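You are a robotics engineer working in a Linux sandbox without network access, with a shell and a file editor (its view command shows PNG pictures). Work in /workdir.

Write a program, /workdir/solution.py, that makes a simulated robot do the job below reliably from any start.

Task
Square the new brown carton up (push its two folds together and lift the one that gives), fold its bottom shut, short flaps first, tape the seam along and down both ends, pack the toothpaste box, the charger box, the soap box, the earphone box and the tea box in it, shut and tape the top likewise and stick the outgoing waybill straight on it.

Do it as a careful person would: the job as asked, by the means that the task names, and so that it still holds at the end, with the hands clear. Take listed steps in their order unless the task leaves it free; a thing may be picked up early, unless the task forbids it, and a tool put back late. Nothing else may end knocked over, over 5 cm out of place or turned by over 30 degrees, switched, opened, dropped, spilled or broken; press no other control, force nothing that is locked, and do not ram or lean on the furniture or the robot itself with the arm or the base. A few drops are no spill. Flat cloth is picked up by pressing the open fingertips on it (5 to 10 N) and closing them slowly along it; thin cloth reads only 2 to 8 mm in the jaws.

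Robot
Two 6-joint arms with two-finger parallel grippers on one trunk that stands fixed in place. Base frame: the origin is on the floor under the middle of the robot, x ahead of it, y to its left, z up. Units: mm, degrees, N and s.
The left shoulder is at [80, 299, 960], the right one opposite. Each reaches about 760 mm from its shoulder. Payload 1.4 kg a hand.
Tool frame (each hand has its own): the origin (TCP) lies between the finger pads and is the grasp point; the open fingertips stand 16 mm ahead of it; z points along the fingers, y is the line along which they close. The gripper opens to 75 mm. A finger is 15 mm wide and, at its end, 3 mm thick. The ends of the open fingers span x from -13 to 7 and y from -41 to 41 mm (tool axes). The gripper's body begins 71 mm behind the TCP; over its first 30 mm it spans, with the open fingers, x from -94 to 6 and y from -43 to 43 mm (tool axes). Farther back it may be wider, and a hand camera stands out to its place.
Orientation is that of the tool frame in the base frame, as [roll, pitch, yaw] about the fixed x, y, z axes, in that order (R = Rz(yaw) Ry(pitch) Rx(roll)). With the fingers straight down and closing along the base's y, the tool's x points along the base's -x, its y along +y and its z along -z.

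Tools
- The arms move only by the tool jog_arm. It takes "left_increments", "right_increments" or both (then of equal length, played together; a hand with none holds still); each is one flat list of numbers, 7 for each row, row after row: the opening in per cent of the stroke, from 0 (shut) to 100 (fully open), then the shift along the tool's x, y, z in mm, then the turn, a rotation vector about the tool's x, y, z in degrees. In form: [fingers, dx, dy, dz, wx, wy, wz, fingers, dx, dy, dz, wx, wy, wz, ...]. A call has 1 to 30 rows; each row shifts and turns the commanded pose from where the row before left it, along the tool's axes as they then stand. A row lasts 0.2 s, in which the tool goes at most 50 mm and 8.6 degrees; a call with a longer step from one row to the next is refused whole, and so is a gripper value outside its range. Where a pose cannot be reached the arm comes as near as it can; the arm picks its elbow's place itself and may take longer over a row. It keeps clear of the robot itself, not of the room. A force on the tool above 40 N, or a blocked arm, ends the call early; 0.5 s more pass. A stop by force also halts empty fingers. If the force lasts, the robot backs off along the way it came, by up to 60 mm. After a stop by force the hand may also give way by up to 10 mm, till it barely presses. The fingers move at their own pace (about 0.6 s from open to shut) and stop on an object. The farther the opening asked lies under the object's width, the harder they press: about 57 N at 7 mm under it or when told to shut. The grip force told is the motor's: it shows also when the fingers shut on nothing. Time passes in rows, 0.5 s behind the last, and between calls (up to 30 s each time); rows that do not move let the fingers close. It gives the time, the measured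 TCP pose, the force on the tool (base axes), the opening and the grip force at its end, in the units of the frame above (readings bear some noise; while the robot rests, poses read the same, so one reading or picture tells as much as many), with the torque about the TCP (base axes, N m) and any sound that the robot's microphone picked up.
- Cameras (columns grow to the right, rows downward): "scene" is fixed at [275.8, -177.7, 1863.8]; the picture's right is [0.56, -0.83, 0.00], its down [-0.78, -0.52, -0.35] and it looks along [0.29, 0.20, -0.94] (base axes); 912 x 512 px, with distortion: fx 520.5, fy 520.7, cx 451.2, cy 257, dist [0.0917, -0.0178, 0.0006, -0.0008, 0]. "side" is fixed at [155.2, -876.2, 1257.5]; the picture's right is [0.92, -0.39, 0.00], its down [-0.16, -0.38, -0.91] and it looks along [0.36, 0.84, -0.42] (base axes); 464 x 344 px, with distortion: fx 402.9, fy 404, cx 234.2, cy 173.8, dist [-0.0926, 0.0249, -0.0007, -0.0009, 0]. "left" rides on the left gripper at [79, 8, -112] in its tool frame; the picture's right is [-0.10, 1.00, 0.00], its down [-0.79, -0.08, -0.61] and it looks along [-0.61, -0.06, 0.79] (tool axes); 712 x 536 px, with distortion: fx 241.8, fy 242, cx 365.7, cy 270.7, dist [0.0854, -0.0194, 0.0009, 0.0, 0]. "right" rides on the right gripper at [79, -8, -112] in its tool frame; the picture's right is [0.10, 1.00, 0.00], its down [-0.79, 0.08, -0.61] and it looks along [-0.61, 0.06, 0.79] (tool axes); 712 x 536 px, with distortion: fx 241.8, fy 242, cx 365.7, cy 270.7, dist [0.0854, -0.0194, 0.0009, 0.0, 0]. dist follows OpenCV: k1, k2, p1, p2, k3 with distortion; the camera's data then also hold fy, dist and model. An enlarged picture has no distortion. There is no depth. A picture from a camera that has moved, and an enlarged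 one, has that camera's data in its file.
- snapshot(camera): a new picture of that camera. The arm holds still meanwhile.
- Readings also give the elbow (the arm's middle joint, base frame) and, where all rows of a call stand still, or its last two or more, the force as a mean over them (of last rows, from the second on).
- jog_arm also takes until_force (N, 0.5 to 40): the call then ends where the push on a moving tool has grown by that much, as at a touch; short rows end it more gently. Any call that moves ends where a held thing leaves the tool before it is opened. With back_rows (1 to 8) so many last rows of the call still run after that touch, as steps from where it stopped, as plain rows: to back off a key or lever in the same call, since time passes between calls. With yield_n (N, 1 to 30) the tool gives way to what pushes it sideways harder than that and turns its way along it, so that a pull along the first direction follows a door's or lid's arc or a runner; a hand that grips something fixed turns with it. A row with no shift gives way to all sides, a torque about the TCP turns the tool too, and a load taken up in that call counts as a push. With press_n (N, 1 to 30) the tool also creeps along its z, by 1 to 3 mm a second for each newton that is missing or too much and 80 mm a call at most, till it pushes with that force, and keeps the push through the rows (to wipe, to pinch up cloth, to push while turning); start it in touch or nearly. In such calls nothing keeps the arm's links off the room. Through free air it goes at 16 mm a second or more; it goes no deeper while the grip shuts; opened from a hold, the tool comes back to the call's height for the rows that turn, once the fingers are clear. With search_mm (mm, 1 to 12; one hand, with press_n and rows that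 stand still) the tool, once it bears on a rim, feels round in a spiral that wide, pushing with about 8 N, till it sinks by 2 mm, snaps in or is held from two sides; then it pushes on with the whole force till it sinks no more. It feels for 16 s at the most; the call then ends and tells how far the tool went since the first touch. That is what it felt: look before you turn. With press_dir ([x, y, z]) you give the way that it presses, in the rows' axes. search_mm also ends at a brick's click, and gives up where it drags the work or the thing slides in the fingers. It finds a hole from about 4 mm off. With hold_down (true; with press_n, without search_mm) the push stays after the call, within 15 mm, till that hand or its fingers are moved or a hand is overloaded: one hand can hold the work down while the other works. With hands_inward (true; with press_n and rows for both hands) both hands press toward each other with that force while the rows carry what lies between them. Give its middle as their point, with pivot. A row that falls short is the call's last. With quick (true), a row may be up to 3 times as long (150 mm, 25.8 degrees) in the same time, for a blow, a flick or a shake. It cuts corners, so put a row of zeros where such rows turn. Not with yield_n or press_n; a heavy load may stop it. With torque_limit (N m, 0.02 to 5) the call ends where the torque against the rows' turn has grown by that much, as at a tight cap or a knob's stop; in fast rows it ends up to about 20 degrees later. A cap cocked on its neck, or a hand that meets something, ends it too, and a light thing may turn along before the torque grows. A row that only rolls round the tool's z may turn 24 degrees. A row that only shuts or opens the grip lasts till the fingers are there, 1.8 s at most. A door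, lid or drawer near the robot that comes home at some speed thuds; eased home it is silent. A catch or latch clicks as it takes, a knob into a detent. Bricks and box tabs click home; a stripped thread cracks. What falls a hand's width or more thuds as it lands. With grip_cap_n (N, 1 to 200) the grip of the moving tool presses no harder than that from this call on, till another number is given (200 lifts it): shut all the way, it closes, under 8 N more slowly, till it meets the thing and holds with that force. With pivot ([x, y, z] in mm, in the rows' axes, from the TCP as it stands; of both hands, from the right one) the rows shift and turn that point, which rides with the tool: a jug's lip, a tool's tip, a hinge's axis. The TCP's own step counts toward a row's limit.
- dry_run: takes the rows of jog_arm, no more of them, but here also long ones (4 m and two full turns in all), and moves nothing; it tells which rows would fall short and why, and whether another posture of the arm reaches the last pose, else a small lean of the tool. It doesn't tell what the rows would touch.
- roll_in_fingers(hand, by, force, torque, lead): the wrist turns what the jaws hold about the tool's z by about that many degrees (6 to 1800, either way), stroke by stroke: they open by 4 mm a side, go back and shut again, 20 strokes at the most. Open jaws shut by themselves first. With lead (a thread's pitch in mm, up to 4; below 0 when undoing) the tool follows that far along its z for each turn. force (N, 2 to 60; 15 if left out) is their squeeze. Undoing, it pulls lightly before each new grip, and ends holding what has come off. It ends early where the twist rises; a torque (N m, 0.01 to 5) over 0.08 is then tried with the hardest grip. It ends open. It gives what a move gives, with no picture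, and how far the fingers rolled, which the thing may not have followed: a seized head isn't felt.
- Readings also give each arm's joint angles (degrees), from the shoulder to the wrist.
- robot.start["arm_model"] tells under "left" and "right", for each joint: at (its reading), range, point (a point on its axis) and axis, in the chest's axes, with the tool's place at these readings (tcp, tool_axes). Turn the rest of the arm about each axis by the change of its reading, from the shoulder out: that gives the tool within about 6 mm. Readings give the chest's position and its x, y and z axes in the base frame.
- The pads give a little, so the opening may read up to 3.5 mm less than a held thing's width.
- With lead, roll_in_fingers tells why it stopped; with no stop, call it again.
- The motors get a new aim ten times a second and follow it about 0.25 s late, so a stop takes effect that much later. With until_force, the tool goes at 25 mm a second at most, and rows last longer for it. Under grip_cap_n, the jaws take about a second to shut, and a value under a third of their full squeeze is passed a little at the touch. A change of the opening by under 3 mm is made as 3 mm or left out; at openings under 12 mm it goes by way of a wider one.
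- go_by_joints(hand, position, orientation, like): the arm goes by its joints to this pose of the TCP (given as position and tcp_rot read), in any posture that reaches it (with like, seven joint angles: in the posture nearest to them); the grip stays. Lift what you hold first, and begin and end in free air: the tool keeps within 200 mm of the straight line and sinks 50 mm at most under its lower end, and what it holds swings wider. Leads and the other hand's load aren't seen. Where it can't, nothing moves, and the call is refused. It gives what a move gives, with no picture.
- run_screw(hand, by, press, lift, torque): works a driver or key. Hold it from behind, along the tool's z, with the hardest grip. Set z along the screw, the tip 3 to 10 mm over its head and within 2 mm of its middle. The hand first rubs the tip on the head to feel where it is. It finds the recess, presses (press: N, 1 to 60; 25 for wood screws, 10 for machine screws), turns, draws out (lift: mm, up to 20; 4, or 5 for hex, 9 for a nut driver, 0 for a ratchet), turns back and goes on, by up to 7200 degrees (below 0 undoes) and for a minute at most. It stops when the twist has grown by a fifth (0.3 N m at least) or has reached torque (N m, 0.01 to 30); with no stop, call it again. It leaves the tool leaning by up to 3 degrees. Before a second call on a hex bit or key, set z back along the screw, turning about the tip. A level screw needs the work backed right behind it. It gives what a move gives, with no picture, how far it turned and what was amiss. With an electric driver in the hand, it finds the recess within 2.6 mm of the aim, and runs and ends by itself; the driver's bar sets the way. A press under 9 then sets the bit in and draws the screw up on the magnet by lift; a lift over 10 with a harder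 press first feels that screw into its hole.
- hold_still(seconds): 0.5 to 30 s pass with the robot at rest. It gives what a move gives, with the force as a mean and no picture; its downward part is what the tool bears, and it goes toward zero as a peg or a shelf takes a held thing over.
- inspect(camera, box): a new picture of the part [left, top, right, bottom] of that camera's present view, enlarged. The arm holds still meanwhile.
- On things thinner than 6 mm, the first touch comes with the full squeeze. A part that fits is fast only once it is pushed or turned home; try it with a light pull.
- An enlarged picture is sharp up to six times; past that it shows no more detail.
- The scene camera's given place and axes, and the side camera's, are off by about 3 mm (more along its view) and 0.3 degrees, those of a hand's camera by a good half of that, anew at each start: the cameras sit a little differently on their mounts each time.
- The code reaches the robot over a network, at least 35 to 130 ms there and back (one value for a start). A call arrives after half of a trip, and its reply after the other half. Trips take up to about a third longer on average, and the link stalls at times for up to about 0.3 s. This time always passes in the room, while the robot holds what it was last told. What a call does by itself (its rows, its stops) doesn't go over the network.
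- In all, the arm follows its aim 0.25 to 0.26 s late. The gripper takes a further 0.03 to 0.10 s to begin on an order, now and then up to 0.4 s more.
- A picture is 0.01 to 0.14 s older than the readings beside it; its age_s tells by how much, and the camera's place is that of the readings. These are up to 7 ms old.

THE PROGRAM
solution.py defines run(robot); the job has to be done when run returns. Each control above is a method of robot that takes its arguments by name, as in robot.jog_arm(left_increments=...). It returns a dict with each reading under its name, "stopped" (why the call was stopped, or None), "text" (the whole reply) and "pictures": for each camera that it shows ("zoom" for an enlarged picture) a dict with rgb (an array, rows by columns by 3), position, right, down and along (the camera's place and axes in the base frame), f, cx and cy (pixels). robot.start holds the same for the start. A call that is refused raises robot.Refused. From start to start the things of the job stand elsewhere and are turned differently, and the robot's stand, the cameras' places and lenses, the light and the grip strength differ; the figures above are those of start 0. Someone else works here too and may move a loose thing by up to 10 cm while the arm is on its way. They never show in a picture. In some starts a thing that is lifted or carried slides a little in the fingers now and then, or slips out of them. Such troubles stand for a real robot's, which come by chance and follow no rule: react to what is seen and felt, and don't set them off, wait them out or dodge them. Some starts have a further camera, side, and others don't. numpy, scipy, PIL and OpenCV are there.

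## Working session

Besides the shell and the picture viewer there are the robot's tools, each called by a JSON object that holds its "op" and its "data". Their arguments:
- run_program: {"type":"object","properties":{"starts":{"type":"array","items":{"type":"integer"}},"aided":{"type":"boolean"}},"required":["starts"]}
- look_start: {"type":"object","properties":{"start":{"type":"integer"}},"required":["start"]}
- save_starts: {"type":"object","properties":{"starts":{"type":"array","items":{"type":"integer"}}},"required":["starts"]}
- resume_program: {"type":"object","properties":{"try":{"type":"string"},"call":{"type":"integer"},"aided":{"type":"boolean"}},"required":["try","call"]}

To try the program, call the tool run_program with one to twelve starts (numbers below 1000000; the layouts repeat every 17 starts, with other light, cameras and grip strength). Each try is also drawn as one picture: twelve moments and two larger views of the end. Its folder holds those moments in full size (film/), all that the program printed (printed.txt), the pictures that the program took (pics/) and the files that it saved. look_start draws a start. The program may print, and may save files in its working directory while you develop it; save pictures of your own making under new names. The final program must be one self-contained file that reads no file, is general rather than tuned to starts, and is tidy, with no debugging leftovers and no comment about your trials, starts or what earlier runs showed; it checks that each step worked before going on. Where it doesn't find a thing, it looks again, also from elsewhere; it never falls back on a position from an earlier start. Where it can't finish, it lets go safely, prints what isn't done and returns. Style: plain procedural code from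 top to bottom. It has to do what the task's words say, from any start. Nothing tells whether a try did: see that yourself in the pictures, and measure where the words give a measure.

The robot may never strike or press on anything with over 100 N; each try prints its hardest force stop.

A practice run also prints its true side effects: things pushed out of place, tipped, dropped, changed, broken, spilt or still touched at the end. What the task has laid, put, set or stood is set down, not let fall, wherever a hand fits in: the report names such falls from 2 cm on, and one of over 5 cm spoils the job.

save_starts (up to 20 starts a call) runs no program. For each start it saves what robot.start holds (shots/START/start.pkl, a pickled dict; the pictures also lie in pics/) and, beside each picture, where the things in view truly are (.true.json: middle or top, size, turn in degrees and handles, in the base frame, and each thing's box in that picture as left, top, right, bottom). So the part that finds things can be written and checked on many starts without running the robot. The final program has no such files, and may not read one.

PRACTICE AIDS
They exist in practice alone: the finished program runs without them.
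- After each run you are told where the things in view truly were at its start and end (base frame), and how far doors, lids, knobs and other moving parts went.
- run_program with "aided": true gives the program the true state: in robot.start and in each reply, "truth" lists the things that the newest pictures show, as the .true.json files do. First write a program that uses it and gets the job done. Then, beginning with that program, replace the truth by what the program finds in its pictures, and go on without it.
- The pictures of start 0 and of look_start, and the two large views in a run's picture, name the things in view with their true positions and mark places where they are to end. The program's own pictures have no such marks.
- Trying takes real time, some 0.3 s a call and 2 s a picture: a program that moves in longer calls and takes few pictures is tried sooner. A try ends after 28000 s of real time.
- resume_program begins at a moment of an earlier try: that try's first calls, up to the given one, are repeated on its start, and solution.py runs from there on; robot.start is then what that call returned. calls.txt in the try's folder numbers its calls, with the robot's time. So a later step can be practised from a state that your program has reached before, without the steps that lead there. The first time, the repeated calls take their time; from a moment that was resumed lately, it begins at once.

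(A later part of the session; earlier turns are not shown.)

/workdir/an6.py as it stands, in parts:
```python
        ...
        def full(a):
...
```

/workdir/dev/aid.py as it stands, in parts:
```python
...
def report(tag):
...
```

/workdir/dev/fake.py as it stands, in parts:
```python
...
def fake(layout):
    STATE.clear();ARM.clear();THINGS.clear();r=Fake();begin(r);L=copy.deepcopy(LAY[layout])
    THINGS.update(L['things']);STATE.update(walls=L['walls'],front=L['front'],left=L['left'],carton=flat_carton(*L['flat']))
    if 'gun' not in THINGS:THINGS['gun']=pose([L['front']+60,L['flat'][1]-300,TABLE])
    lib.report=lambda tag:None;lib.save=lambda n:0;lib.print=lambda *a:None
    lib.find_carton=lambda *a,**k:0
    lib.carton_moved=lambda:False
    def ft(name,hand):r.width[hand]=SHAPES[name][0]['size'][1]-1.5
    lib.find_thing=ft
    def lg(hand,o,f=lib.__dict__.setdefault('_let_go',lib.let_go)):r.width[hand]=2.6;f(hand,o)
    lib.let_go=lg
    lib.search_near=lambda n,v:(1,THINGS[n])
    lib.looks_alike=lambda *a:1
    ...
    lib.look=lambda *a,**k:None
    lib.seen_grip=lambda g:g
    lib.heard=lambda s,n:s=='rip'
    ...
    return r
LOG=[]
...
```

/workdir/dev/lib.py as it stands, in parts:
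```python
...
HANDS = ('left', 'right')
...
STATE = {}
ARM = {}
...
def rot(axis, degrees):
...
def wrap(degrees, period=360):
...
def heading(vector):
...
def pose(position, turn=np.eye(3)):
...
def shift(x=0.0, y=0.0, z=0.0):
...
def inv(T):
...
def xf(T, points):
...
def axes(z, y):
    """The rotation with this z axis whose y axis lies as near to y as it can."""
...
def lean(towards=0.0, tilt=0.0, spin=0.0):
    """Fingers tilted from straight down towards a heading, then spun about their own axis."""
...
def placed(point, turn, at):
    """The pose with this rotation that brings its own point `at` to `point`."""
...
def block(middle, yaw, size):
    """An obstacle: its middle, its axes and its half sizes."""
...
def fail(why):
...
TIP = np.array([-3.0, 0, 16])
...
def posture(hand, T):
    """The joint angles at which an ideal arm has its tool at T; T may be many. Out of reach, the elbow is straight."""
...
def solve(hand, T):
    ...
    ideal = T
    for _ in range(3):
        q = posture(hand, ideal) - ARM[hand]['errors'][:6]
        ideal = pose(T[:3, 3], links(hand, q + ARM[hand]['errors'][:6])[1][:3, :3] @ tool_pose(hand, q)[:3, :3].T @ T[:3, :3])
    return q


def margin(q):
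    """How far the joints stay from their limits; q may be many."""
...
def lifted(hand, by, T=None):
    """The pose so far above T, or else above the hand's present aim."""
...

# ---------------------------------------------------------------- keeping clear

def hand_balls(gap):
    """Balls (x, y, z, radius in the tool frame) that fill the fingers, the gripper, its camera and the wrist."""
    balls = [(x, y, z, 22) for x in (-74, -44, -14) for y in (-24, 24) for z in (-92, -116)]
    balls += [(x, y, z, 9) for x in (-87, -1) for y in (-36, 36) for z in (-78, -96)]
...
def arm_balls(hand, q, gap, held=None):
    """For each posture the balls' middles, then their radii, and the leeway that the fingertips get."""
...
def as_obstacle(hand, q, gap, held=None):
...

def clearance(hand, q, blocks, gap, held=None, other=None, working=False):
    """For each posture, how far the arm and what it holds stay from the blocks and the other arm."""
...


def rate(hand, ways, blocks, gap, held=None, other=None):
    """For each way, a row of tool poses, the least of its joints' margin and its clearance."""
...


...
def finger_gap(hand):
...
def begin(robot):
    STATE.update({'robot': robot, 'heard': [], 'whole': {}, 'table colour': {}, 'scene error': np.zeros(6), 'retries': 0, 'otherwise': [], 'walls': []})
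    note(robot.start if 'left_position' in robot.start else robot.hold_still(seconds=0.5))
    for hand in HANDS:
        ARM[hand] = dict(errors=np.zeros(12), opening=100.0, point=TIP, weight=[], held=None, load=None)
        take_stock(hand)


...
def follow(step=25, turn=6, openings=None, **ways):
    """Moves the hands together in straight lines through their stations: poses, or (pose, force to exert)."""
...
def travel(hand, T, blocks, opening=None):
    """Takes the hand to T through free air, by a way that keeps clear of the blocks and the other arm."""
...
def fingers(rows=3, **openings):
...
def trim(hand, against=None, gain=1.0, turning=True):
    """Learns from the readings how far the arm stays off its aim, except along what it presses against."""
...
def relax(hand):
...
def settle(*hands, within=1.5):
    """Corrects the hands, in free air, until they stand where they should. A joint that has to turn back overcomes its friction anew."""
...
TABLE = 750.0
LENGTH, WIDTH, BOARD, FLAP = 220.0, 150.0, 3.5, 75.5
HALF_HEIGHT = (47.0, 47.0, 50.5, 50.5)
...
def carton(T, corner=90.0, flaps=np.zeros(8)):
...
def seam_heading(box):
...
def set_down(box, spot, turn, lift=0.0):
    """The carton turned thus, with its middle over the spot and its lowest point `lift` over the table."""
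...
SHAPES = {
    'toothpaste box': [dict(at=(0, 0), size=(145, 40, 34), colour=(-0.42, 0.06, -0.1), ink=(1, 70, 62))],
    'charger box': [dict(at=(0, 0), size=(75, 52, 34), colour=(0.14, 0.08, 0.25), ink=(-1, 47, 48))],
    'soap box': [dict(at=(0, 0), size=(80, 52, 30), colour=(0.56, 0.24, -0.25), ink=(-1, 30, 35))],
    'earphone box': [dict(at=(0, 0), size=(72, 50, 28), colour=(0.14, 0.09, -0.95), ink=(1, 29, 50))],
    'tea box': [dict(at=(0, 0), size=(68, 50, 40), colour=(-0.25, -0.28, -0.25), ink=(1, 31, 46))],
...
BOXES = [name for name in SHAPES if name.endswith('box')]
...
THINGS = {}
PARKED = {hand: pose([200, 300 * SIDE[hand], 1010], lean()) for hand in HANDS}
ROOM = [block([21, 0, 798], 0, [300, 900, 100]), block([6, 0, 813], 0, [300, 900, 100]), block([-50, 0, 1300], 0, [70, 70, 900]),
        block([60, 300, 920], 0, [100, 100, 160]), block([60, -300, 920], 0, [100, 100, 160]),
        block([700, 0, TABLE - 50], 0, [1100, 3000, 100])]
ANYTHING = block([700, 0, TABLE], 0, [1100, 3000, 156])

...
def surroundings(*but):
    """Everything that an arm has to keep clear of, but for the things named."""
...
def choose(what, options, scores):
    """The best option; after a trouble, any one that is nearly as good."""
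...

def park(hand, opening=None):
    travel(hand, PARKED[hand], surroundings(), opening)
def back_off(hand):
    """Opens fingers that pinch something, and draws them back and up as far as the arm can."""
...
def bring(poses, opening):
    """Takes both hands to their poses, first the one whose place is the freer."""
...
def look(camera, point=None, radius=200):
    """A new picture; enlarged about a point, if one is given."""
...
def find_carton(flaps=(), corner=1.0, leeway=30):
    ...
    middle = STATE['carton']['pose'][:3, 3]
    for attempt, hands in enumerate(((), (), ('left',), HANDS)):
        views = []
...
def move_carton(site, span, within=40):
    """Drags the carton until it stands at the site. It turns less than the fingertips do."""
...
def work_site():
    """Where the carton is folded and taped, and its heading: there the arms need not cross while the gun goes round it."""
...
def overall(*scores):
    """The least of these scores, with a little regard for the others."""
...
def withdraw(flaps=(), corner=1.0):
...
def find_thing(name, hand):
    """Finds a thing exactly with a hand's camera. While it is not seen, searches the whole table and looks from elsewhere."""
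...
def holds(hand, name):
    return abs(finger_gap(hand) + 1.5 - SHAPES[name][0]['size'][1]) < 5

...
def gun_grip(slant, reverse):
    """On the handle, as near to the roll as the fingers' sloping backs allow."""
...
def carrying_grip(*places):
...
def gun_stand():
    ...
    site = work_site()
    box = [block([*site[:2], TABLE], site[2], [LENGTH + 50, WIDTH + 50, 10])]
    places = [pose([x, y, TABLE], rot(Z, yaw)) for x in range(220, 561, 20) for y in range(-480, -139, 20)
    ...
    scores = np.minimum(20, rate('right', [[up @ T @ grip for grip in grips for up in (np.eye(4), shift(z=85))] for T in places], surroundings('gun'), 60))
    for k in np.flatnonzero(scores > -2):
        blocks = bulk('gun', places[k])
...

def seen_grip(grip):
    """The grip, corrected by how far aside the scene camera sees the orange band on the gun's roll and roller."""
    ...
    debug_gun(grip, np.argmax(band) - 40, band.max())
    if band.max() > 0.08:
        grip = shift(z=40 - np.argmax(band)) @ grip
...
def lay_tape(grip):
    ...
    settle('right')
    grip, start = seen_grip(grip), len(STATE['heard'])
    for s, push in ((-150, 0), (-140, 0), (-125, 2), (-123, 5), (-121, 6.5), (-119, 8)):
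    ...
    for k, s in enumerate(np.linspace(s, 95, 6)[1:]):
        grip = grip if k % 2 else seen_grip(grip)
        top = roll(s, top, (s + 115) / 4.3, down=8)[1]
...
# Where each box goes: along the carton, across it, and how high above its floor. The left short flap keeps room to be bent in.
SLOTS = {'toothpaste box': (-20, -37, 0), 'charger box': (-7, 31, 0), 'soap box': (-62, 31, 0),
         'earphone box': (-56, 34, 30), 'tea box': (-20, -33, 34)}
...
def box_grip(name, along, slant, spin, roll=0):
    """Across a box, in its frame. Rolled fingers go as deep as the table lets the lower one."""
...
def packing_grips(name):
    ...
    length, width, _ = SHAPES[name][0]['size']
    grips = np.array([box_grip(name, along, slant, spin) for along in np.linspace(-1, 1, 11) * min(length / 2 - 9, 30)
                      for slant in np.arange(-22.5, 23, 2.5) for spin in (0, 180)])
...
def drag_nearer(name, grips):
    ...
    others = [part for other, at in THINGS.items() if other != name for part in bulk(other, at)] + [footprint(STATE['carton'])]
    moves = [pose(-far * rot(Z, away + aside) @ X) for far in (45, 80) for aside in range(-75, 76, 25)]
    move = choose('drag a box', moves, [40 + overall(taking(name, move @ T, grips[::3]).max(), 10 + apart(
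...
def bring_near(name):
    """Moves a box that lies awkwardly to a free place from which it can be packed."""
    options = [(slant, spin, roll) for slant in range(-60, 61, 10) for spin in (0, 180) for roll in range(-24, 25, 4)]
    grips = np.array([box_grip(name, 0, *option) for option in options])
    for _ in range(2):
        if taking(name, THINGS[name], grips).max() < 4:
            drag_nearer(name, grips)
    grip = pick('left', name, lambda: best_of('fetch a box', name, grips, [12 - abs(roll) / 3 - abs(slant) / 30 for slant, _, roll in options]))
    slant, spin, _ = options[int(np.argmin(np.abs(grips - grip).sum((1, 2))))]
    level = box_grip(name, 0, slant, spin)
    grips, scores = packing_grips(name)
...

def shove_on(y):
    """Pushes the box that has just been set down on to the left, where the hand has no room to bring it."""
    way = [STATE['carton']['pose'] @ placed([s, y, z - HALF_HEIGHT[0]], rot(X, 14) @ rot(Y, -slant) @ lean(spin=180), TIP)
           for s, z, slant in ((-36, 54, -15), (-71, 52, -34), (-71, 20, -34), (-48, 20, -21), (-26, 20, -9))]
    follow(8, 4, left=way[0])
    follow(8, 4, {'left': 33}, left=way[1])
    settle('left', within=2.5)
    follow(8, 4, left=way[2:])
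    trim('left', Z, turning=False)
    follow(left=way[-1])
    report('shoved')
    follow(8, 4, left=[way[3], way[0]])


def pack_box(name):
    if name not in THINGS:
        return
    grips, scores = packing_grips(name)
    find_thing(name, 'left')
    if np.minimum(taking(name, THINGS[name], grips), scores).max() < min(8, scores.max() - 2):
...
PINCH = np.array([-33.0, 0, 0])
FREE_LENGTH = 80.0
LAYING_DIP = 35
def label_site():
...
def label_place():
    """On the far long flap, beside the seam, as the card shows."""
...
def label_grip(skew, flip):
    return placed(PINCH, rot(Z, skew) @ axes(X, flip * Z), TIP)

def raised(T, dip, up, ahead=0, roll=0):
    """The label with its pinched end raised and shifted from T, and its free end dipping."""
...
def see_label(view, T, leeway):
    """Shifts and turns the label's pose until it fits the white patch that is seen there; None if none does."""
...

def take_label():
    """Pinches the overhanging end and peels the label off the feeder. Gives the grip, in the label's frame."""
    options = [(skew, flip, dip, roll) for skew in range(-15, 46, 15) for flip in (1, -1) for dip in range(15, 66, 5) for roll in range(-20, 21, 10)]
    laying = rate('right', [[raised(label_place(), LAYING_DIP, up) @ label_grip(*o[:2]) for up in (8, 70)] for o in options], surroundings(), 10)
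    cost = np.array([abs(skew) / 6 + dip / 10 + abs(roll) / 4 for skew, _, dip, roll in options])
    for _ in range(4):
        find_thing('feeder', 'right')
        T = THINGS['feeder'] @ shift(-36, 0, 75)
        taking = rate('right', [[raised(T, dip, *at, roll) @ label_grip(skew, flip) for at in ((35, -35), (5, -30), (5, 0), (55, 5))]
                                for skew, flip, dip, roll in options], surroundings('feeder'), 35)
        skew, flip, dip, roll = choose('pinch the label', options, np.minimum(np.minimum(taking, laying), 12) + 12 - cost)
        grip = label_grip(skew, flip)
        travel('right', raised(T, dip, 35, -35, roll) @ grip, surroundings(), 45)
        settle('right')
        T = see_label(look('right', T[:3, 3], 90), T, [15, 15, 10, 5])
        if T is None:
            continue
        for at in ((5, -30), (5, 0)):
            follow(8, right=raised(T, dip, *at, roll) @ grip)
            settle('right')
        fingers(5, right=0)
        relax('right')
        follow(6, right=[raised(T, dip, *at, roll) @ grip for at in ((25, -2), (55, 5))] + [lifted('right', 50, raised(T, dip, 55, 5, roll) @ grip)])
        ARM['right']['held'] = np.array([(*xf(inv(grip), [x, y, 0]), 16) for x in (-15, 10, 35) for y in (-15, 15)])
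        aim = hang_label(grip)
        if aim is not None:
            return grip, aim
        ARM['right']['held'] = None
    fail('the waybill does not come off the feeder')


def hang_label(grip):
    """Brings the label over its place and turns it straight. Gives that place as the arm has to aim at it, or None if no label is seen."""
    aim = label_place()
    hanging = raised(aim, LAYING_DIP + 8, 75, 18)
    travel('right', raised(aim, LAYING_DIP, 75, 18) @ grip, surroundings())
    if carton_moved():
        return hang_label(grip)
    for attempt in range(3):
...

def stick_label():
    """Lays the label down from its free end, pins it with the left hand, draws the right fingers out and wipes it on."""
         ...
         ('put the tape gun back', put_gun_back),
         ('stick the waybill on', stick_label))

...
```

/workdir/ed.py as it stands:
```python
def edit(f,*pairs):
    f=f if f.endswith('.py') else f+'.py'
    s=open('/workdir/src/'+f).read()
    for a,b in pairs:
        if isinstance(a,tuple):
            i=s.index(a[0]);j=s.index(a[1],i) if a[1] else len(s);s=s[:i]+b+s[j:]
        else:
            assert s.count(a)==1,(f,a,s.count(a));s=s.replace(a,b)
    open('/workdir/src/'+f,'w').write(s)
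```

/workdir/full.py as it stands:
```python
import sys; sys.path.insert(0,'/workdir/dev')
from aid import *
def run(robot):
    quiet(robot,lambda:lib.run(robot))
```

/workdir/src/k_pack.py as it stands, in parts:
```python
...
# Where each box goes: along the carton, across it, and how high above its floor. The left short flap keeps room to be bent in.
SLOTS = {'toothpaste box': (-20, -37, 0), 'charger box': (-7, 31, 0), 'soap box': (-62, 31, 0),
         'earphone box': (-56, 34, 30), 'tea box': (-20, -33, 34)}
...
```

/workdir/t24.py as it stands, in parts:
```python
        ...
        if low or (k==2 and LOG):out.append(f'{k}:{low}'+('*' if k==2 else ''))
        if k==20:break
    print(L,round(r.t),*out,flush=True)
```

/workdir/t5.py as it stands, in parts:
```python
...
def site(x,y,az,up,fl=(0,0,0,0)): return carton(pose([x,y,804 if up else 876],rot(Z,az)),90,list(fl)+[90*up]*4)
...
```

```bash
cd /workdir && python - <<'EOF'
from ed import edit
edit('b_arm',(("def clearance(hand","def rate("),'''def distances(points, blocks):
    far = np.full(points.shape[:2], 1e3, 'f4')
    for middle, turn, half in blocks:
        x, y, z = np.abs((points - np.float32(middle)) @ np.float32(turn)).transpose(2, 0, 1) - np.float32(half)[:, None, None]
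        outside = np.sqrt(np.maximum(x, 0) ** 2 + np.maximum(y, 0) ** 2 + np.maximum(z, 0) ** 2)
        far = np.minimum(far, outside + np.minimum(np.maximum(np.maximum(x, y), z), 0))
    return far


def clearance(hand, q, blocks, gap, held=None, other=None, working=False):
    """For each posture, how far the arm and what it holds stay from the blocks and the other arm.

    At work the fingertips may come nearer, though not to the robot's own platform.
    """
    middles, radii, leeway = arm_balls(hand, q, gap, held)
    far = distances(middles, blocks)
    if other is not None:
        squares = (middles ** 2).sum(2)[..., None] - 2 * middles @ other[0].T + (other[0] ** 2).sum(1)
        far = np.minimum(far, (np.sqrt(np.maximum(squares, 0)) - other[1]).min(2) - 15)
    if working:
        own = distances(middles, PLATFORM) - radii - 11
        return np.minimum(far - radii + leeway, np.maximum(own, own / 8)).min(1)
    return (far - radii).min(1)


'''),
("# ---------------------------------------------------------------- keeping clear\n","""# ---------------------------------------------------------------- keeping clear

PLATFORM = [block([21, 0, 798], 0, [300, 900, 100]), block([6, 0, 813], 0, [300, 900, 100])]

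"""))
edit('c_room',(("ROOM = [block(","ANYTHING"),'''ROOM = PLATFORM + [block([-50, 0, 1300], 0, [70, 70, 900]), block([60, 300, 920], 0, [100, 100, 160]),
                   block([60, -300, 920], 0, [100, 100, 160]), block([700, 0, TABLE - 50], 0, [1100, 3000, 100])]
'''),
("def park(hand, opening=None):","""def free_hands():
    return [hand for hand in HANDS if not ARM[hand]['load']]


def park(hand, opening=None):"""))
edit('e_find',("((), (), ('left',), HANDS)","((), (), free_hands()[:1], free_hands())"),
("""    for hand in HANDS:
        back_off(hand)
        park(hand)""","""    for hand in free_hands():
        back_off(hand)
        park(hand)"""))
edit('i_pick',("abs(finger_gap(hand) + 1.5 - SHAPES[name][0]['size'][1]) < 5","abs(finger_gap(hand) + 0.5 - SHAPES[name][0]['size'][1]) < 6"))
edit('j_tape',(("    box = [block([*site[:2], TABLE], site[2], [LENGTH + 50","    for k in np.flatnonzero"),
'''    box = [block([*site[:2] - [10, 8], TABLE], site[2], [LENGTH + 50, WIDTH + 50, 320])]
    places = [pose([x, y, TABLE], rot(Z, yaw)) for x in range(220, 561, 20) for y in range(-480, -139, 20)
              for yaw in (*range(-110, -39, 10), *range(40, 111, 10))]
    scores = np.full(len(places), 20.0)
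    for grip, later in ((carrying_grip(THINGS['gun']), []), (gun_grip(0, True), box), (gun_grip(20, True), box)):
        scores = np.minimum(scores, rate('right', [[T @ grip, shift(z=85) @ T @ grip] for T in places], surroundings('gun') + later, 60))
'''),
("if band.max() > 0.08:","if band.max() > least:"),
("def seen_grip(grip):","def seen_grip(grip, least):"),
("grip, start = seen_grip(grip), len","grip, start = seen_grip(grip, 0.08), len"),
("else seen_grip(grip)","else seen_grip(grip, 0.18)"))
edit('k_pack',("'charger box': (-7, 31, 0)","'charger box': (7, 31, 0)"),
("min(length / 2 - 9, 30)","min(length / 2 - (5.5 if SLOTS[name][0] > 0 else 9), 32)"),
("for far in (45, 80) for aside in range(-75, 76, 25)]","for far in (45, 80) for aside in range(-180, 180, 24)]"),
("for roll in range(-24, 25, 4)]","for roll in range(-12, 13, 4)]"),
("    for _ in range(2):\n        if taking","    for _ in range(3):\n        if taking"),
("""    slant, spin, _ = options[int(np.argmin(np.abs(grips - grip).sum((1, 2))))]
    level = box_grip(name, 0, slant, spin)""","""    slant, spin, roll = options[int(np.argmin(np.abs(grips - grip).sum((1, 2))))]
    level = box_grip(name, 0, slant, spin, roll / 2)"""),
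(('def shove_on(y):','def pack_box'),'''def shove_on(y):
    """Pushes the box that has just been set down on to the left, where the hand has no room to bring it.

    It slides only if its far end already lies on the left bottom flap, whose edge makes a step in the floor.
    """
    way = [STATE['carton']['pose'] @ placed([s, y, z - HALF_HEIGHT[0]], rot(X, 14) @ rot(Y, -slant) @ lean(spin=180), TIP)
           for s, z, slant in ((-32, 54, -14), (-58, 52, -27), (-58, 18, -27), (-42, 18, -18), (-26, 18, -9))]
    follow(8, 4, left=way[0])
    follow(8, 4, {'left': 33}, left=way[1])
    settle('left', within=2.5)
    follow(8, 4, left=way[2:])
    trim('left', gain=0.7, turning=False)
    follow(left=way[-1])
    report('shoved')
    relax('left')
    follow(8, 4, left=[way[3], way[0]])


'''))
edit('l_label',("return placed(PINCH, rot(Z, skew) @ axes(X, flip * Z), TIP)","return placed(PINCH - skew / 3 * Y, rot(Z, skew) @ axes(X, flip * Z), TIP)"),
(("def take_label():","def hang_label"),'''def take_label():
    """Pinches the overhanging end and peels the label off the feeder. Gives the grip, in the label's frame, and where to aim it."""
    options = [(skew, flip, dip, roll) for skew in range(-15, 61, 15) for flip in (1, -1) for dip in range(15, 66, 5) for roll in range(-40, 21, 10)]
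    laying = rate('right', [[raised(label_place(), LAYING_DIP, up) @ label_grip(*o[:2]) for up in (8, 70)] for o in options], surroundings(), 10)
    cost = np.array([abs(skew) / 6 + dip / 10 + abs(roll) / 4 for skew, _, dip, roll in options])

    def stations(T, skew, flip, dip, roll):
        """The hand before the pinch, in it, and as it peels."""
        back = [pose(-far * T[:3, :3] @ rot(Z, skew) @ X) for far in (35, 30, 0, 0, 0)]
        return [B @ raised(T, dip, *at, roll) @ label_grip(skew, flip) for B, at in zip(back, ((35, 0), (5, 0), (5, 0), (25, -2), (55, 5)))]

    for _ in range(4):
        find_thing('feeder', 'right')
        T = THINGS['feeder'] @ shift(-36, 0, 75)
        taking = rate('right', [stations(T, *option) for option in options], surroundings('feeder'), 34)
        option = choose('pinch the label', options, 10 * np.minimum(taking, 3) + np.minimum(np.minimum(taking, laying), 12) + 12 - cost)
        grip = label_grip(*option[:2])
        travel('right', stations(T, *option)[0], surroundings(), 45)
        settle('right')
        T = see_label(look('right', T[:3, 3], 90), T, [15, 15, 10, 5])
        if T is None:
            continue
        way = stations(T, *option)
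        for station in way[1:3]:
            follow(8, right=station)
            settle('right')
        fingers(5, right=0)
        relax('right')
        follow(6, right=way[3:] + [lifted('right', 50, way[-1])])
        ARM['right']['held'] = np.array([(*xf(inv(grip), [x, y, 0]), 16) for x in (-15, 10, 35) for y in (-15, 15)])
        aim = hang_label(grip)
        if aim is not None:
            return grip, aim
        ARM['right']['held'] = None
    fail('the waybill does not come off the feeder')


'''),
(("def stick_label():",None),'''def label_presser(ends, right_pose):
    """Gives the left hand's station for a point over the label, in the rotation that suits this stretch of it."""
    P = label_place()
    turns = [lean(heading(-P[:3, 0]) + aside, tilt, spin) for aside in range(0, 121, 10) for tilt in range(10, 46, 5) for spin in (-90, 90)]
    scores = rate('left', [[placed(xf(P, [x, y, up]), turn, TIP) for x in ends for y in (-24, 24) for up in (0, 30)] for turn in turns],
                  surroundings('carton'), 0, None, as_obstacle('right', posture('right', right_pose), 10))
    turn = choose('press on the label', turns, overall(scores) + 20 * np.abs([P[:3, 1] @ turn[:, 0] for turn in turns]))
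    return lambda x, y, up, force=np.zeros(3): (placed(xf(P, [x, y, up]), turn, TIP), force)


def lay_label():
    """Lays the label down from its free end, pins it with the left hand and draws the right fingers out."""
    if STATE['labelled']:
        return
    grip, aim = take_label()
    low, along = raised(aim, LAYING_DIP, 8) @ grip, label_place()[:3, 0]
    left = label_presser((45, 4), low)
    ARM['right']['held'] = None
    for up in (50, 36, 22, 10):
        follow(5, right=raised(aim, LAYING_DIP, up, FREE_LENGTH - 1 - np.sqrt(FREE_LENGTH ** 2 - up ** 2)) @ grip)
        settle('right', within=2.5 if up > 20 else 8)
    STATE['labelled'] = True
    travel('left', left(38, 0, 30)[0], surroundings(), 0)
    settle('left')
    for x in (38, 22, 6):
        follow(8, left=[ARM['left']['aim'], lifted('left', 8), left(x, 0, 8), left(x, 0, 0), left(x, 0, 0, -10 * Z)])
    relax('right')
    follow(4, openings={'right': 16}, right=[shift(z=4) @ low] * 4 + [pose(8 * Z - 35 * along) @ low, pose(30 * Z - 60 * along) @ low])
    follow(12, left=[ARM['left']['aim'], lifted('left', 50)])
    withdraw()


def find_label():
    for _ in range(3):
        T = see_label(look('scene', label_place()[:3, 3], 130), label_place(), [15, 15, 1, 8])
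        if T is not None:
            return T
    return fail('the waybill is not seen on the carton')


def rub_label():
    """Wipes the label on in short strokes, so that a fingertip which sticks cannot drag the carton. The right hand holds that."""
    P = label_place()
    along = P[:3, 0]
    aside = xf(inv(P), find_label()[:3, 3])
    holds_at = [placed(xf(P, [-92, 0, 0]), lean(heading(along) + towards, tilt), TIP) for towards in range(-45, 46, 15) for tilt in (40, 50, 60)]
    holding = choose('hold the carton', holds_at, overall(rate('right', [[T, shift(z=30) @ T] for T in holds_at], surroundings('carton'), 0))
                     + 10 * (np.array(holds_at)[:, :3, 2] @ along))
    left = label_presser((45, -48), holding)
    bring({'left': left(43, 0, 30)[0], 'right': shift(z=30) @ holding}, 0)
    follow(8, right=[holding, (holding, -12 * Z)])
    for y in aside[1] + np.array([0, -12, 12, -23, 23]):
        for x in aside[0] + np.array([43, 13, -17]):
            follow(10, left=[ARM['left']['aim'], lifted('left', 10), left(x, y, 10), left(x, y, 0), left(x, y, 0, -6 * Z),
                             left(x - 31, y, 0, -4 * along - 5.5 * Z)], right=[(holding, -12 * Z)] * 5 + [(holding, 4 * along - 12 * Z)])
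            report('stroke')
    follow(12, left=[ARM['left']['aim'], lifted('left', 50)], right=[holding, lifted('right', 50, holding)])
    withdraw()
    if abs(wrap(heading(find_label()[:3, 0]) - seam_heading(STATE['carton']))) > 5:
        fail('the waybill does not lie straight on the carton')
'''))
edit('b_arm',("'otherwise': [], 'walls': []})","'otherwise': [], 'walls': [],\n                  'labelled': False})"))
edit('m_run',("('stick the waybill on', stick_label))","('lay the waybill on', lay_label),\n         ('rub the waybill down', rub_label))"))
EOF
sed -i 's/lib.seen_grip=lambda g:g/lib.seen_grip=lambda g,l:g\n    lib.see_label=lambda v,T,l:T/' dev/fake.py; sed -i 's/        if k==20:break//' t24.py; python build.py && (time python t24.py 0 1 2 3 4 5 6 7 8 > a.txt & python t24.py 9 10 11 12 13 14 15 16 > b.txt; wait); cut -c1-420 a.txt b.txt
```

```text
2407 lines
0 1199
1 1150
2 1189 ['drag:66', 'press:30', 'fetch:9', 'put:30', 'pack:6', 'enter:9', 'enter:11', 'enter:15', 'enter:15', 'enter:14', 'enter:14']
3 1209 2:[]* ['drag:68', 'press:30', 'fetch:10', 'put:30', 'pack:10', 'enter:11', 'enter:15', 'enter:15', 'enter:15', 'enter:14', 'enter:14']
4 1160 2:[]*
5 1193 1:['take:-0', 'take:-0'] 2:[]* 20:['take:-0']
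6 1228 2:[]* ['drag:68', 'press:29', 'fetch:10', 'put:30', 'pack:6', 'enter:9', 'enter:11', 'enter:15', 'enter:15', 'enter:14', 'enter:14']
7 1146 2:[]*
8 1125 1:['take:-0', 'take:-0'] 20:['take:-0']
9 1084 1:['take:-1', 'take:-1'] 2:[]* ['drag:58', 'press:15', 'fetch:13', 'put:30', 'pack:10', 'enter:9', 'enter:11', 'enter:16', 'enter:15', 'enter:15', 'enter:14'] 20:['take:-1'] 21:FAIL no room to pinch the label ['pinch:-8']
10 1244 2:[]* ['drag:68', 'press:30', 'fetch:9', 'put:30', 'pack:6', 'enter:9', 'enter:11', 'enter:15', 'enter:15', 'enter:14', 'enter:14'] ['drag:68', 'press:29', 'fetch:12', 'put:30', 'pack:10', 'enter:8', 'enter:8', 'enter:15', 'enter:16', 'enter:16', 'enter:14']
11 1144
12 1184 2:[]*
13 1205 2:[]*
14 1162 2:[]*
15 1144 2:[]*
16 1225/workdir/dev/lib.py:418: UserWarning: Gimbal lock detected. Setting third angle to zero since it is not possible to uniquely determine all angles.
  reply = note(STATE['robot'].jog_arm(**increments, **options))
/workdir/dev/lib.py:418: UserWarning: Gimbal lock detected. Setting third angle to zero since it is not possible to uniquely determine all angles.
  reply = note(STATE['robot'].jog_arm(**increments, **options))

real	3m39.912s
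user	3m35.128s
sys	0m1.552s
```

```bash
cd /workdir && cat > t33.py <<'EOF'
import sys; sys.path.insert(0,'/workdir/dev')
from fake import *
import itertools
for L in (9,8):
  r=fake(L)
  STATE['carton']=set_down(carton(np.eye(4),90,[90]*8),label_site()[:2],rot(Z,60))
  T = THINGS['feeder'] @ shift(-36, 0, 75)
  options = [(skew, flip, dip, roll) for skew in range(-15, 76, 15) for flip in (1,) for dip in range(15, 66, 5) for roll in range(-50, 41, 10)]
  def stations(T, skew, flip, dip, roll):
        back = [pose(-far * T[:3, :3] @ rot(Z, skew) @ X) for far in (35, 30, 0, 0, 0)]
        return [B @ raised(T, dip, *at, roll) @ label_grip(skew, flip) for B, at in zip(back, ((35, 0), (5, 0), (5, 0), (25, -2), (55, 5)))]
  W=np.array([stations(T,*o) for o in options])
  laying = rate('right', [[raised(label_place(), LAYING_DIP, up) @ label_grip(*o[:2]) for up in (8, 70)] for o in options], surroundings(), 10)
  for gap in (34,26):
    c=np.array([clearance('right',posture('right',W[:,k]),PLATFORM,gap) for k in range(5)]).T
    m=margin(posture('right',W)).min(1);tk=rate('right',W,surroundings('feeder'),gap)
    for k in np.argsort(-tk)[:6]:print(L,gap,options[k],round(tk[k],1),'lay',round(laying[k]),'m',round(m[k]),c[k].round(),'closing z %.2f'%abs(W[k,2][2,1]))
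r=fake(9)
for home in (pose([232,-292,750],rot(Z,-1)),pose([292,-340,750],rot(Z,7))):
    print([round(clearance('right',posture('right',home@gun_grip(s,False)),PLATFORM,60)[0]) for s in range(40,0,-5)])
EOF
python t33.py; grep "take the gun" runs/118_start{56,60}/log.txt
```

```text
9 34 (75, 1, 35, -50) 9.1 lay -91 m 9 [49. 31. 20. 24. 39.] closing z 0.53
9 34 (75, 1, 40, -50) 8.8 lay -91 m 10 [50. 32. 20. 22. 39.] closing z 0.49
9 34 (75, 1, 30, -50) 8.0 lay -91 m 8 [48. 31. 19. 25. 40.] closing z 0.56
9 34 (75, 1, 45, -50) 7.7 lay -91 m 10 [51. 33. 19. 21. 39.] closing z 0.45
9 34 (75, 1, 25, -50) 6.9 lay -91 m 7 [47. 30. 18. 26. 40.] closing z 0.58
9 34 (75, 1, 50, -50) 6.5 lay -91 m 11 [52. 34. 17. 20. 39.] closing z 0.41
9 26 (75, 1, 35, -50) 6.3 lay -91 m 9 [48. 32. 17. 22. 40.] closing z 0.53
9 26 (75, 1, 40, -50) 6.3 lay -91 m 10 [49. 32. 17. 21. 40.] closing z 0.49
9 26 (75, 1, 60, -40) 5.3 lay -91 m 4 [53. 39. 16. 20. 39.] closing z 0.38
9 26 (75, 1, 45, -50) 5.3 lay -91 m 10 [50. 33. 16. 20. 40.] closing z 0.45
9 26 (75, 1, 30, -50) 5.3 lay -91 m 8 [48. 32. 16. 23. 41.] closing z 0.56
9 26 (75, 1, 55, -40) 4.8 lay -91 m 3 [53. 39. 17. 20. 39.] closing z 0.44
8 34 (75, 1, 50, -50) 28.5 lay -91 m 19 [51. 43. 48. 50. 72.] closing z 0.41
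8 34 (75, 1, 55, -50) 28.4 lay -91 m 19 [51. 43. 48. 50. 72.] closing z 0.37
8 34 (75, 1, 45, -50) 28.4 lay -91 m 19 [51. 44. 48. 51. 72.] closing z 0.45
8 34 (75, 1, 60, -50) 28.2 lay -91 m 19 [51. 43. 48. 50. 72.] closing z 0.32
8 34 (75, 1, 40, -50) 28.1 lay -91 m 19 [52. 44. 49. 51. 72.] closing z 0.49
8 34 (75, 1, 65, -50) 27.8 lay -91 m 19 [52. 43. 48. 50. 73.] closing z 0.27
8 26 (75, 1, 50, -50) 28.5 lay -91 m 19 [54. 47. 52. 54. 75.] closing z 0.41
8 26 (75, 1, 55, -50) 28.4 lay -91 m 19 [55. 47. 52. 54. 75.] closing z 0.37
8 26 (75, 1, 45, -50) 28.4 lay -91 m 19 [54. 47. 52. 54. 75.] closing z 0.45
8 26 (75, 1, 60, -50) 28.2 lay -91 m 19 [55. 46. 51. 54. 76.] closing z 0.32
8 26 (75, 1, 40, -50) 28.1 lay -91 m 19 [55. 47. 52. 54. 75.] closing z 0.49
8 26 (75, 1, 65, -50) 27.8 lay -91 m 19 [55. 46. 51. 54. 76.] closing z 0.27
[-50, -39, -31, -25, -18, -9, 0, 9]
[5, 9, 14, 20, 29, 37, 44, 52]
runs/118_start56/log.txt:take the gun 12 30
runs/118_start56/log.txt:take the gun 12 25
runs/118_start56/log.txt:take the gun 12 30
runs/118_start60/log.txt:take the gun 10 5
runs/118_start60/log.txt:take the gun 10 5
```

```bash
cd /workdir && cat > t33.py <<'EOF'
import sys; sys.path.insert(0,'/workdir/dev')
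from fake import *
for L in (9,8):
  r=fake(L)
  T = THINGS['feeder'] @ shift(-36, 0, 75)
  for side in (3,2.3):
   def label_grip(skew, flip):return placed(PINCH - np.clip(skew / side,-20,20) * Y, rot(Z, skew) @ axes(X, flip * Z), TIP)
   def stations(T, skew, flip, dip, roll):
        back = [pose(-far * T[:3, :3] @ rot(Z, skew) @ X) for far in (35, 30, 0, 0, 0)]
        return [B @ raised(T, dip, *at, roll) @ label_grip(skew, flip) for B, at in zip(back, ((35, 0), (5, 0), (5, 0), (25, -2), (55, 5)))]
   for skew in (0,15,30,45,60,75):
    options = [(skew, 1, dip, roll) for dip in range(15, 66, 5) for roll in range(-50, 41, 10)]
    W=np.array([stations(T,*o) for o in options]);STATE['carton']=set_down(carton(np.eye(4),90,[90]*8),label_site()[:2],rot(Z,60))
    tk=rate('right',W,surroundings('feeder'),34);k=np.argmax(np.minimum(tk,8)+4*np.abs(W[:,2,2,1]))
    lay=[]
    for az in (60,45,30,15,0):
        STATE['carton']=set_down(carton(np.eye(4),90,[90]*8),label_site()[:2],rot(Z,az))
        lay.append(round(rate('right', [[raised(label_place(), LAYING_DIP, up) @ label_grip(skew,1) for up in (8, 70)]], surroundings(), 10)[0]))
    print(L,side,options[k],round(tk[k],1),round(clearance('right',posture('right',W[k]),PLATFORM,34).min()),'closing z %.2f'%abs(W[k,2][2,1]),lay)
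EOF
python t33.py
```

```text
9 3 (0, 1, 25, 20) -3.2 -15 closing z 0.85 [28, 28, 28, 11, -21]
9 3 (15, 1, 25, -10) -1.7 -3 closing z 0.89 [25, 25, 25, 23, -1]
9 3 (30, 1, 25, -20) -0.7 6 closing z 0.85 [24, 24, 24, 24, 10]
9 3 (45, 1, 30, -40) 2.1 13 closing z 0.66 [8, 26, 26, 26, 16]
9 3 (60, 1, 35, -30) 6.2 17 closing z 0.71 [-59, 10, 25, 26, 18]
9 3 (75, 1, 35, -50) 6.7 18 closing z 0.53 [-91, -77, 11, 18, 6]
9 2.3 (0, 1, 25, 20) -3.2 -15 closing z 0.85 [28, 28, 28, 11, -21]
9 2.3 (15, 1, 25, -10) -1.6 -1 closing z 0.89 [25, 25, 25, 23, -1]
9 2.3 (30, 1, 25, -20) -0.3 8 closing z 0.85 [25, 25, 25, 25, 11]
9 2.3 (45, 1, 30, -20) 4.8 16 closing z 0.81 [4, 28, 28, 28, 17]
9 2.3 (60, 1, 35, -30) 6.2 17 closing z 0.71 [-59, 10, 25, 26, 18]
9 2.3 (75, 1, 35, -50) 6.7 18 closing z 0.53 [-91, -77, 11, 18, 6]
8 3 (0, 1, 65, 0) -0.9 3 closing z 0.42 [28, 28, 28, 11, -21]
8 3 (15, 1, 65, -10) -0.6 6 closing z 0.42 [25, 25, 25, 23, -1]
8 3 (30, 1, 65, -40) 1.5 12 closing z 0.32 [24, 24, 24, 24, 10]
8 3 (45, 1, 60, -30) 8.0 19 closing z 0.43 [8, 26, 26, 26, 16]
8 3 (60, 1, 25, -20) 9.5 22 closing z 0.85 [-59, 10, 25, 19, 16]
8 3 (75, 1, 15, -40) 13.2 45 closing z 0.74 [-91, -77, 11, 18, 3]
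8 2.3 (0, 1, 65, 0) -0.9 3 closing z 0.42 [28, 28, 28, 11, -21]
8 2.3 (15, 1, 65, -10) -0.6 6 closing z 0.42 [25, 25, 25, 23, -1]
8 2.3 (30, 1, 65, -40) 2.6 14 closing z 0.32 [25, 25, 25, 25, 11]
8 2.3 (45, 1, 60, -30) 9.2 20 closing z 0.43 [4, 28, 28, 28, 17]
8 2.3 (60, 1, 25, -20) 9.5 22 closing z 0.85 [-59, 10, 25, 19, 16]
8 2.3 (75, 1, 15, -40) 13.2 45 closing z 0.74 [-91, -77, 11, 18, 3]
```

```bash
cd /workdir && python - <<'EOF'
from ed import edit
edit('l_label',("PINCH - skew / 3 * Y","PINCH - min(skew / 2.3, 20) * Y"),("+ 125), 40, 60])","+ 125), 40, 47])"))
edit('m_run',("move_carton(label_site(), 80)","move_carton(label_site(), 80, 30)"))
EOF
python build.py; cat > t34.py <<'EOF'
import sys; sys.path.insert(0,'/workdir/dev')
from fake import *
for L in map(int,sys.argv[1:]):
  for d in (0,-9,9):
    r=fake(L);THINGS.pop('gun');[THINGS.pop(n) for n in BOXES]
    STATE['carton']=set_down(carton(np.eye(4),90,[90]*8),work_site()[:2],rot(Z,141))
    try:
        move_carton(label_site(),80,30)
        STATE['carton']=set_down(carton(np.eye(4),90,[90]*8),label_site()[:2],rot(Z,label_site()[2]+d))
        lay_label();rub_label();e=''
    except RuntimeError as x:e=x
    print(L,d,LOG,e)
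EOF
python t34.py 9 8 0 16 2>/dev/null; python res.py 118_start56 12
```

```text
2407 lines
9 0 ['press:29', 'press:29', 'press:29', 'press:29', 'pinch:31', 'press:42', 'hold:35', 'press:42'] 
9 -9 ['press:29', 'press:29', 'press:29', 'press:29', 'pinch:31', 'press:39', 'hold:35', 'press:39'] 
9 9 ['press:29', 'press:29', 'press:29', 'press:29', 'pinch:31', 'press:44', 'hold:35', 'press:44'] 
8 0 ['press:29', 'press:29', 'press:29', 'press:29', 'pinch:32', 'press:42', 'hold:35', 'press:42'] 
8 -9 ['press:29', 'press:29', 'press:29', 'press:29', 'pinch:35', 'press:39', 'hold:35', 'press:39'] 
8 9 ['press:29', 'press:29', 'press:29', 'press:29', 'pinch:32', 'press:44', 'hold:35', 'press:44'] 
0 0 ['press:29', 'press:29', 'press:29', 'press:29', 'pinch:52', 'press:39', 'hold:35', 'press:39'] 
0 -9 ['press:29', 'press:29', 'press:29', 'press:29', 'pinch:52', 'press:39', 'hold:35', 'press:39'] 
0 9 ['press:29', 'press:29', 'press:29', 'press:29', 'pinch:52', 'press:42', 'hold:35', 'press:42'] 
16 0 ['press:29', 'press:29', 'press:29', 'press:29', 'pinch:52', 'press:42', 'hold:35', 'press:42'] 
16 -9 ['press:29', 'press:29', 'press:29', 'press:29', 'pinch:52', 'press:39', 'hold:35', 'press:39'] 
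16 9 ['press:29', 'press:29', 'press:29', 'press:29', 'pinch:52', 'press:44', 'hold:35', 'press:44'] 
['719 874.9 s jog_arm']
```

```bash
cd /workdir && python res.py 118_start56 12 14
```

```text
['719 874.9 s jog_arm']
```

{"op": "resume_program", "data": {"try": "118_start56", "call": 719, "aided": true}}

```text
start 56: the program ran to its end; ended at 999 s after 114 calls; force stops 0; side effects: none; picture: runs/122_start56/film.png
truly, at the start (base frame, mm): new brown carton middle [350.0, 60.0, 752.0], turned -90.0 degrees; toothpaste box middle [250.0, 403.0, 767.0], turned -106.0 degrees; new brown carton inside top [305.0, 60.0, 828.0], turned -90.0 degrees; charger box middle [538.0, 76.0, 767.0], turned -22.0 degrees; soap box middle [374.0, 387.0, 765.0], turned 83.0 degrees; earphone box middle [506.0, 279.0, 764.0], turned 173.0 degrees; tea box middle [236.0, 237.0, 770.0], turned -86.0 degrees; outgoing waybill middle [340.0, -455.0, 825.0], turned -90.0 degrees; new brown carton back bottom flap middle [261.0, -90.0, 761.0], turned to 0.0 degrees (shut 90.0, open 0.0); new brown carton front bottom flap middle [261.0, 60.0, 752.0], turned to 0.0 degrees (shut 90.0, open 0.0); new brown carton left bottom flap middle [265.0, 95.0, 758.0], turned to 0.0 degrees (shut 90.0, open 0.0); new brown carton back wall middle [350.0, -90.0, 761.0], turned to 178.0 degrees (shut 90.0, open 0.0); new brown carton right bottom flap middle [265.0, -125.0, 754.0], turned to -0.0 degrees (shut 90.0, open 0.0); new brown carton left wall middle [350.0, 95.0, 758.0], turned to 2.0 degrees (shut 90.0, open 0.0); new brown carton right wall middle [350.0, -125.0, 754.0], turned to 2.0 degrees (shut 90.0, open 0.0); new brown carton back top flap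 middle [439.0, -90.0, 761.0], turned to 0.0 degrees (shut 90.0, open 0.0)
truly, at the end (base frame, mm): new brown carton middle [451.0, 7.0, 802.0], turned -39.0 degrees; toothpaste box middle [445.0, -45.0, 774.0], turned 139.0 degrees; new brown carton inside top [403.0, -53.0, 758.0], turned -39.0 degrees; charger box middle [367.0, -69.0, 773.0], turned 144.0 degrees; soap box middle [429.0, -120.0, 772.0], turned -40.0 degrees; earphone box middle [506.0, 279.0, 764.0], turned 173.0 degrees; tea box middle [236.0, 237.0, 770.0], turned -86.0 degrees; outgoing waybill middle [340.0, -455.0, 825.0], turned -90.0 degrees; new brown carton back top flap middle [356.0, -114.0, 891.0], turned to 0.1 degrees (shut 90.0, open 0.0); door lever middle [39.0, 522.0, 1021.0], turned to -0.0 degrees (shut 0.0, open 40.0); new brown carton back wall middle [356.0, -114.0, 802.0], turned to 90.8 degrees (shut 90.0, open 0.0); label feeder middle [376.0, -455.0, 787.0], turned -90.0 degrees; new brown carton left top flap middle [317.0, 16.0, 887.0], turned to 0.9 degrees (shut 90.0, open 0.0); new brown carton right top flap middle [491.0, -123.0, 887.0], turned to 0.0 degrees (shut 90.0, open 0.0); new brown carton left wall middle [316.0, 17.0, 802.0], turned to 89.2 degrees (shut 90.0, open 0.0); new brown carton back bottom flap middle [380.0, -84.0, 752.0], turned to 90.1 degrees (shut 90.0, open 0.0)
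truly, parts that move: new brown carton back bottom flap turns from 90 (shut) to 0 (open) degrees: 0 at the start, 0 to 90.1 on the way, 90.1 at the end; new brown carton front bottom flap turns from 90 (shut) to 0 (open) degrees: 0 at the start, 0 to 90.2 on the way, 90.2 at the end; new brown carton left bottom flap turns from 90 (shut) to 0 (open) degrees: 0 at the start, 0 to 89.9 on the way, 89.9 at the end; new brown carton back wall turns from 90 (shut) to 0 (open) degrees: 178 at the start, 90.8 to 178 on the way, 90.8 at the end; new brown carton right bottom flap turns from 90 (shut) to 0 (open) degrees: -0 at the start, -0 to 89.9 on the way, 89.9 at the end; new brown carton left wall turns from 90 (shut) to 0 (open) degrees: 2 at the start, 2 to 89.2 on the way, 89.2 at the end; new brown carton right wall turns from 90 (shut) to 0 (open) degrees: 2 at the start, 2 to 89.2 on the way, 89.2 at the end; new brown carton back top flap turns from 90 (shut) to 0 (open) degrees: 0 at the start, 0 to 0.9 on the way, 0.1 at the end
STEP 13 pack the soap box | cuts 0 retries 0 | Done.
```

```bash
cd /workdir && grep -v "near\|alike" runs/122_start56/log.txt | cut -c1-170
```

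```text
STEP 12 pack the charger box
pack a box 6 (0, 11)
  gap 52.0 [ 0.8  1.3 -3. ]
above th 90.8 [404 -52 803] az 141 xz -0 Z [  0   1 100] fl [1 0 1 1] [ 2 -3  4] [-2 -2 -1] give 1 3
in th 90.8 [404 -52 803] az 141 xz 0 Z [  0   0 100] fl [1 0 1 1] [3 2 0] [-2 -2 -1] give 5 3
shoved th 90.8 [405 -52 803] az 141 xz -0 Z [  0   0 100] fl [1 0 0 1] [ 5 -5  8] [-2 -2 -1] give 17 3
out th 90.8 [405 -53 803] az 141 xz -0 Z [  0   0 100] fl [1 0 0 1] [ 3 -3  1] [-2 -2 -1] give 9 3
  found [398. -53.] 140.3 91.8 [ 0.  0.  0.  0. 90. 90. 90. 90.] 0.95
rest th 90.8 [404 -53 802] az 141 xz -0 Z [  0   0 100] fl [1 0 0 1] [-3 -1  0] [-2 -2 -1] give 4 3
inside ('too', [-26, -30, 19], -1, 0) ('cha', [17, 35, 17], 6, 4)
saved s13 at 939.5
STEP 13 pack the soap box
pack a box 9 (1, 267)
  gap 51.6 [-0.1 -0.4 -0.6]
above th 90.8 [404 -52 802] az 141 xz 0 Z [  0   0 100] fl [1 0 0 1] [ 1 -1  7] [-3 -2 -1] give 16 3
in th 90.8 [404 -52 803] az 141 xz 0 Z [  0   0 100] fl [1 0 0 1] [ 3 -3  3] [-3 -2 -1] give 5 3
out th 90.8 [403 -53 802] az 141 xz 0 Z [  0   0 100] fl [1 0 0 1] [ 0 -1 -4] [-3 -2 -1] give 13 3
  found [397. -53.] 141.4 91.6 [ 0.  0.  0.  0. 90. 90. 90. 90.] 0.98
rest th 90.8 [403 -54 802] az 141 xz -0 Z [  0   0 100] fl [1 0 0 1] [-2 -1  2] [-3 -2 -1] give 5 3
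inside ('too', [-27, -33, 19], -2, 0) ('cha', [19, 35, 17], 3, 4) ('soa', [-62, 35, 16], -1, 0)
saved s14 at 998.8
Done.
```

```bash
cd /workdir && sed -i "s/'soap box': (-62, 31, 0)/'soap box': (-65, 31, 0)/" src/k_pack.py && python build.py && cp full.py solution.py
```

```text
2407 lines
```

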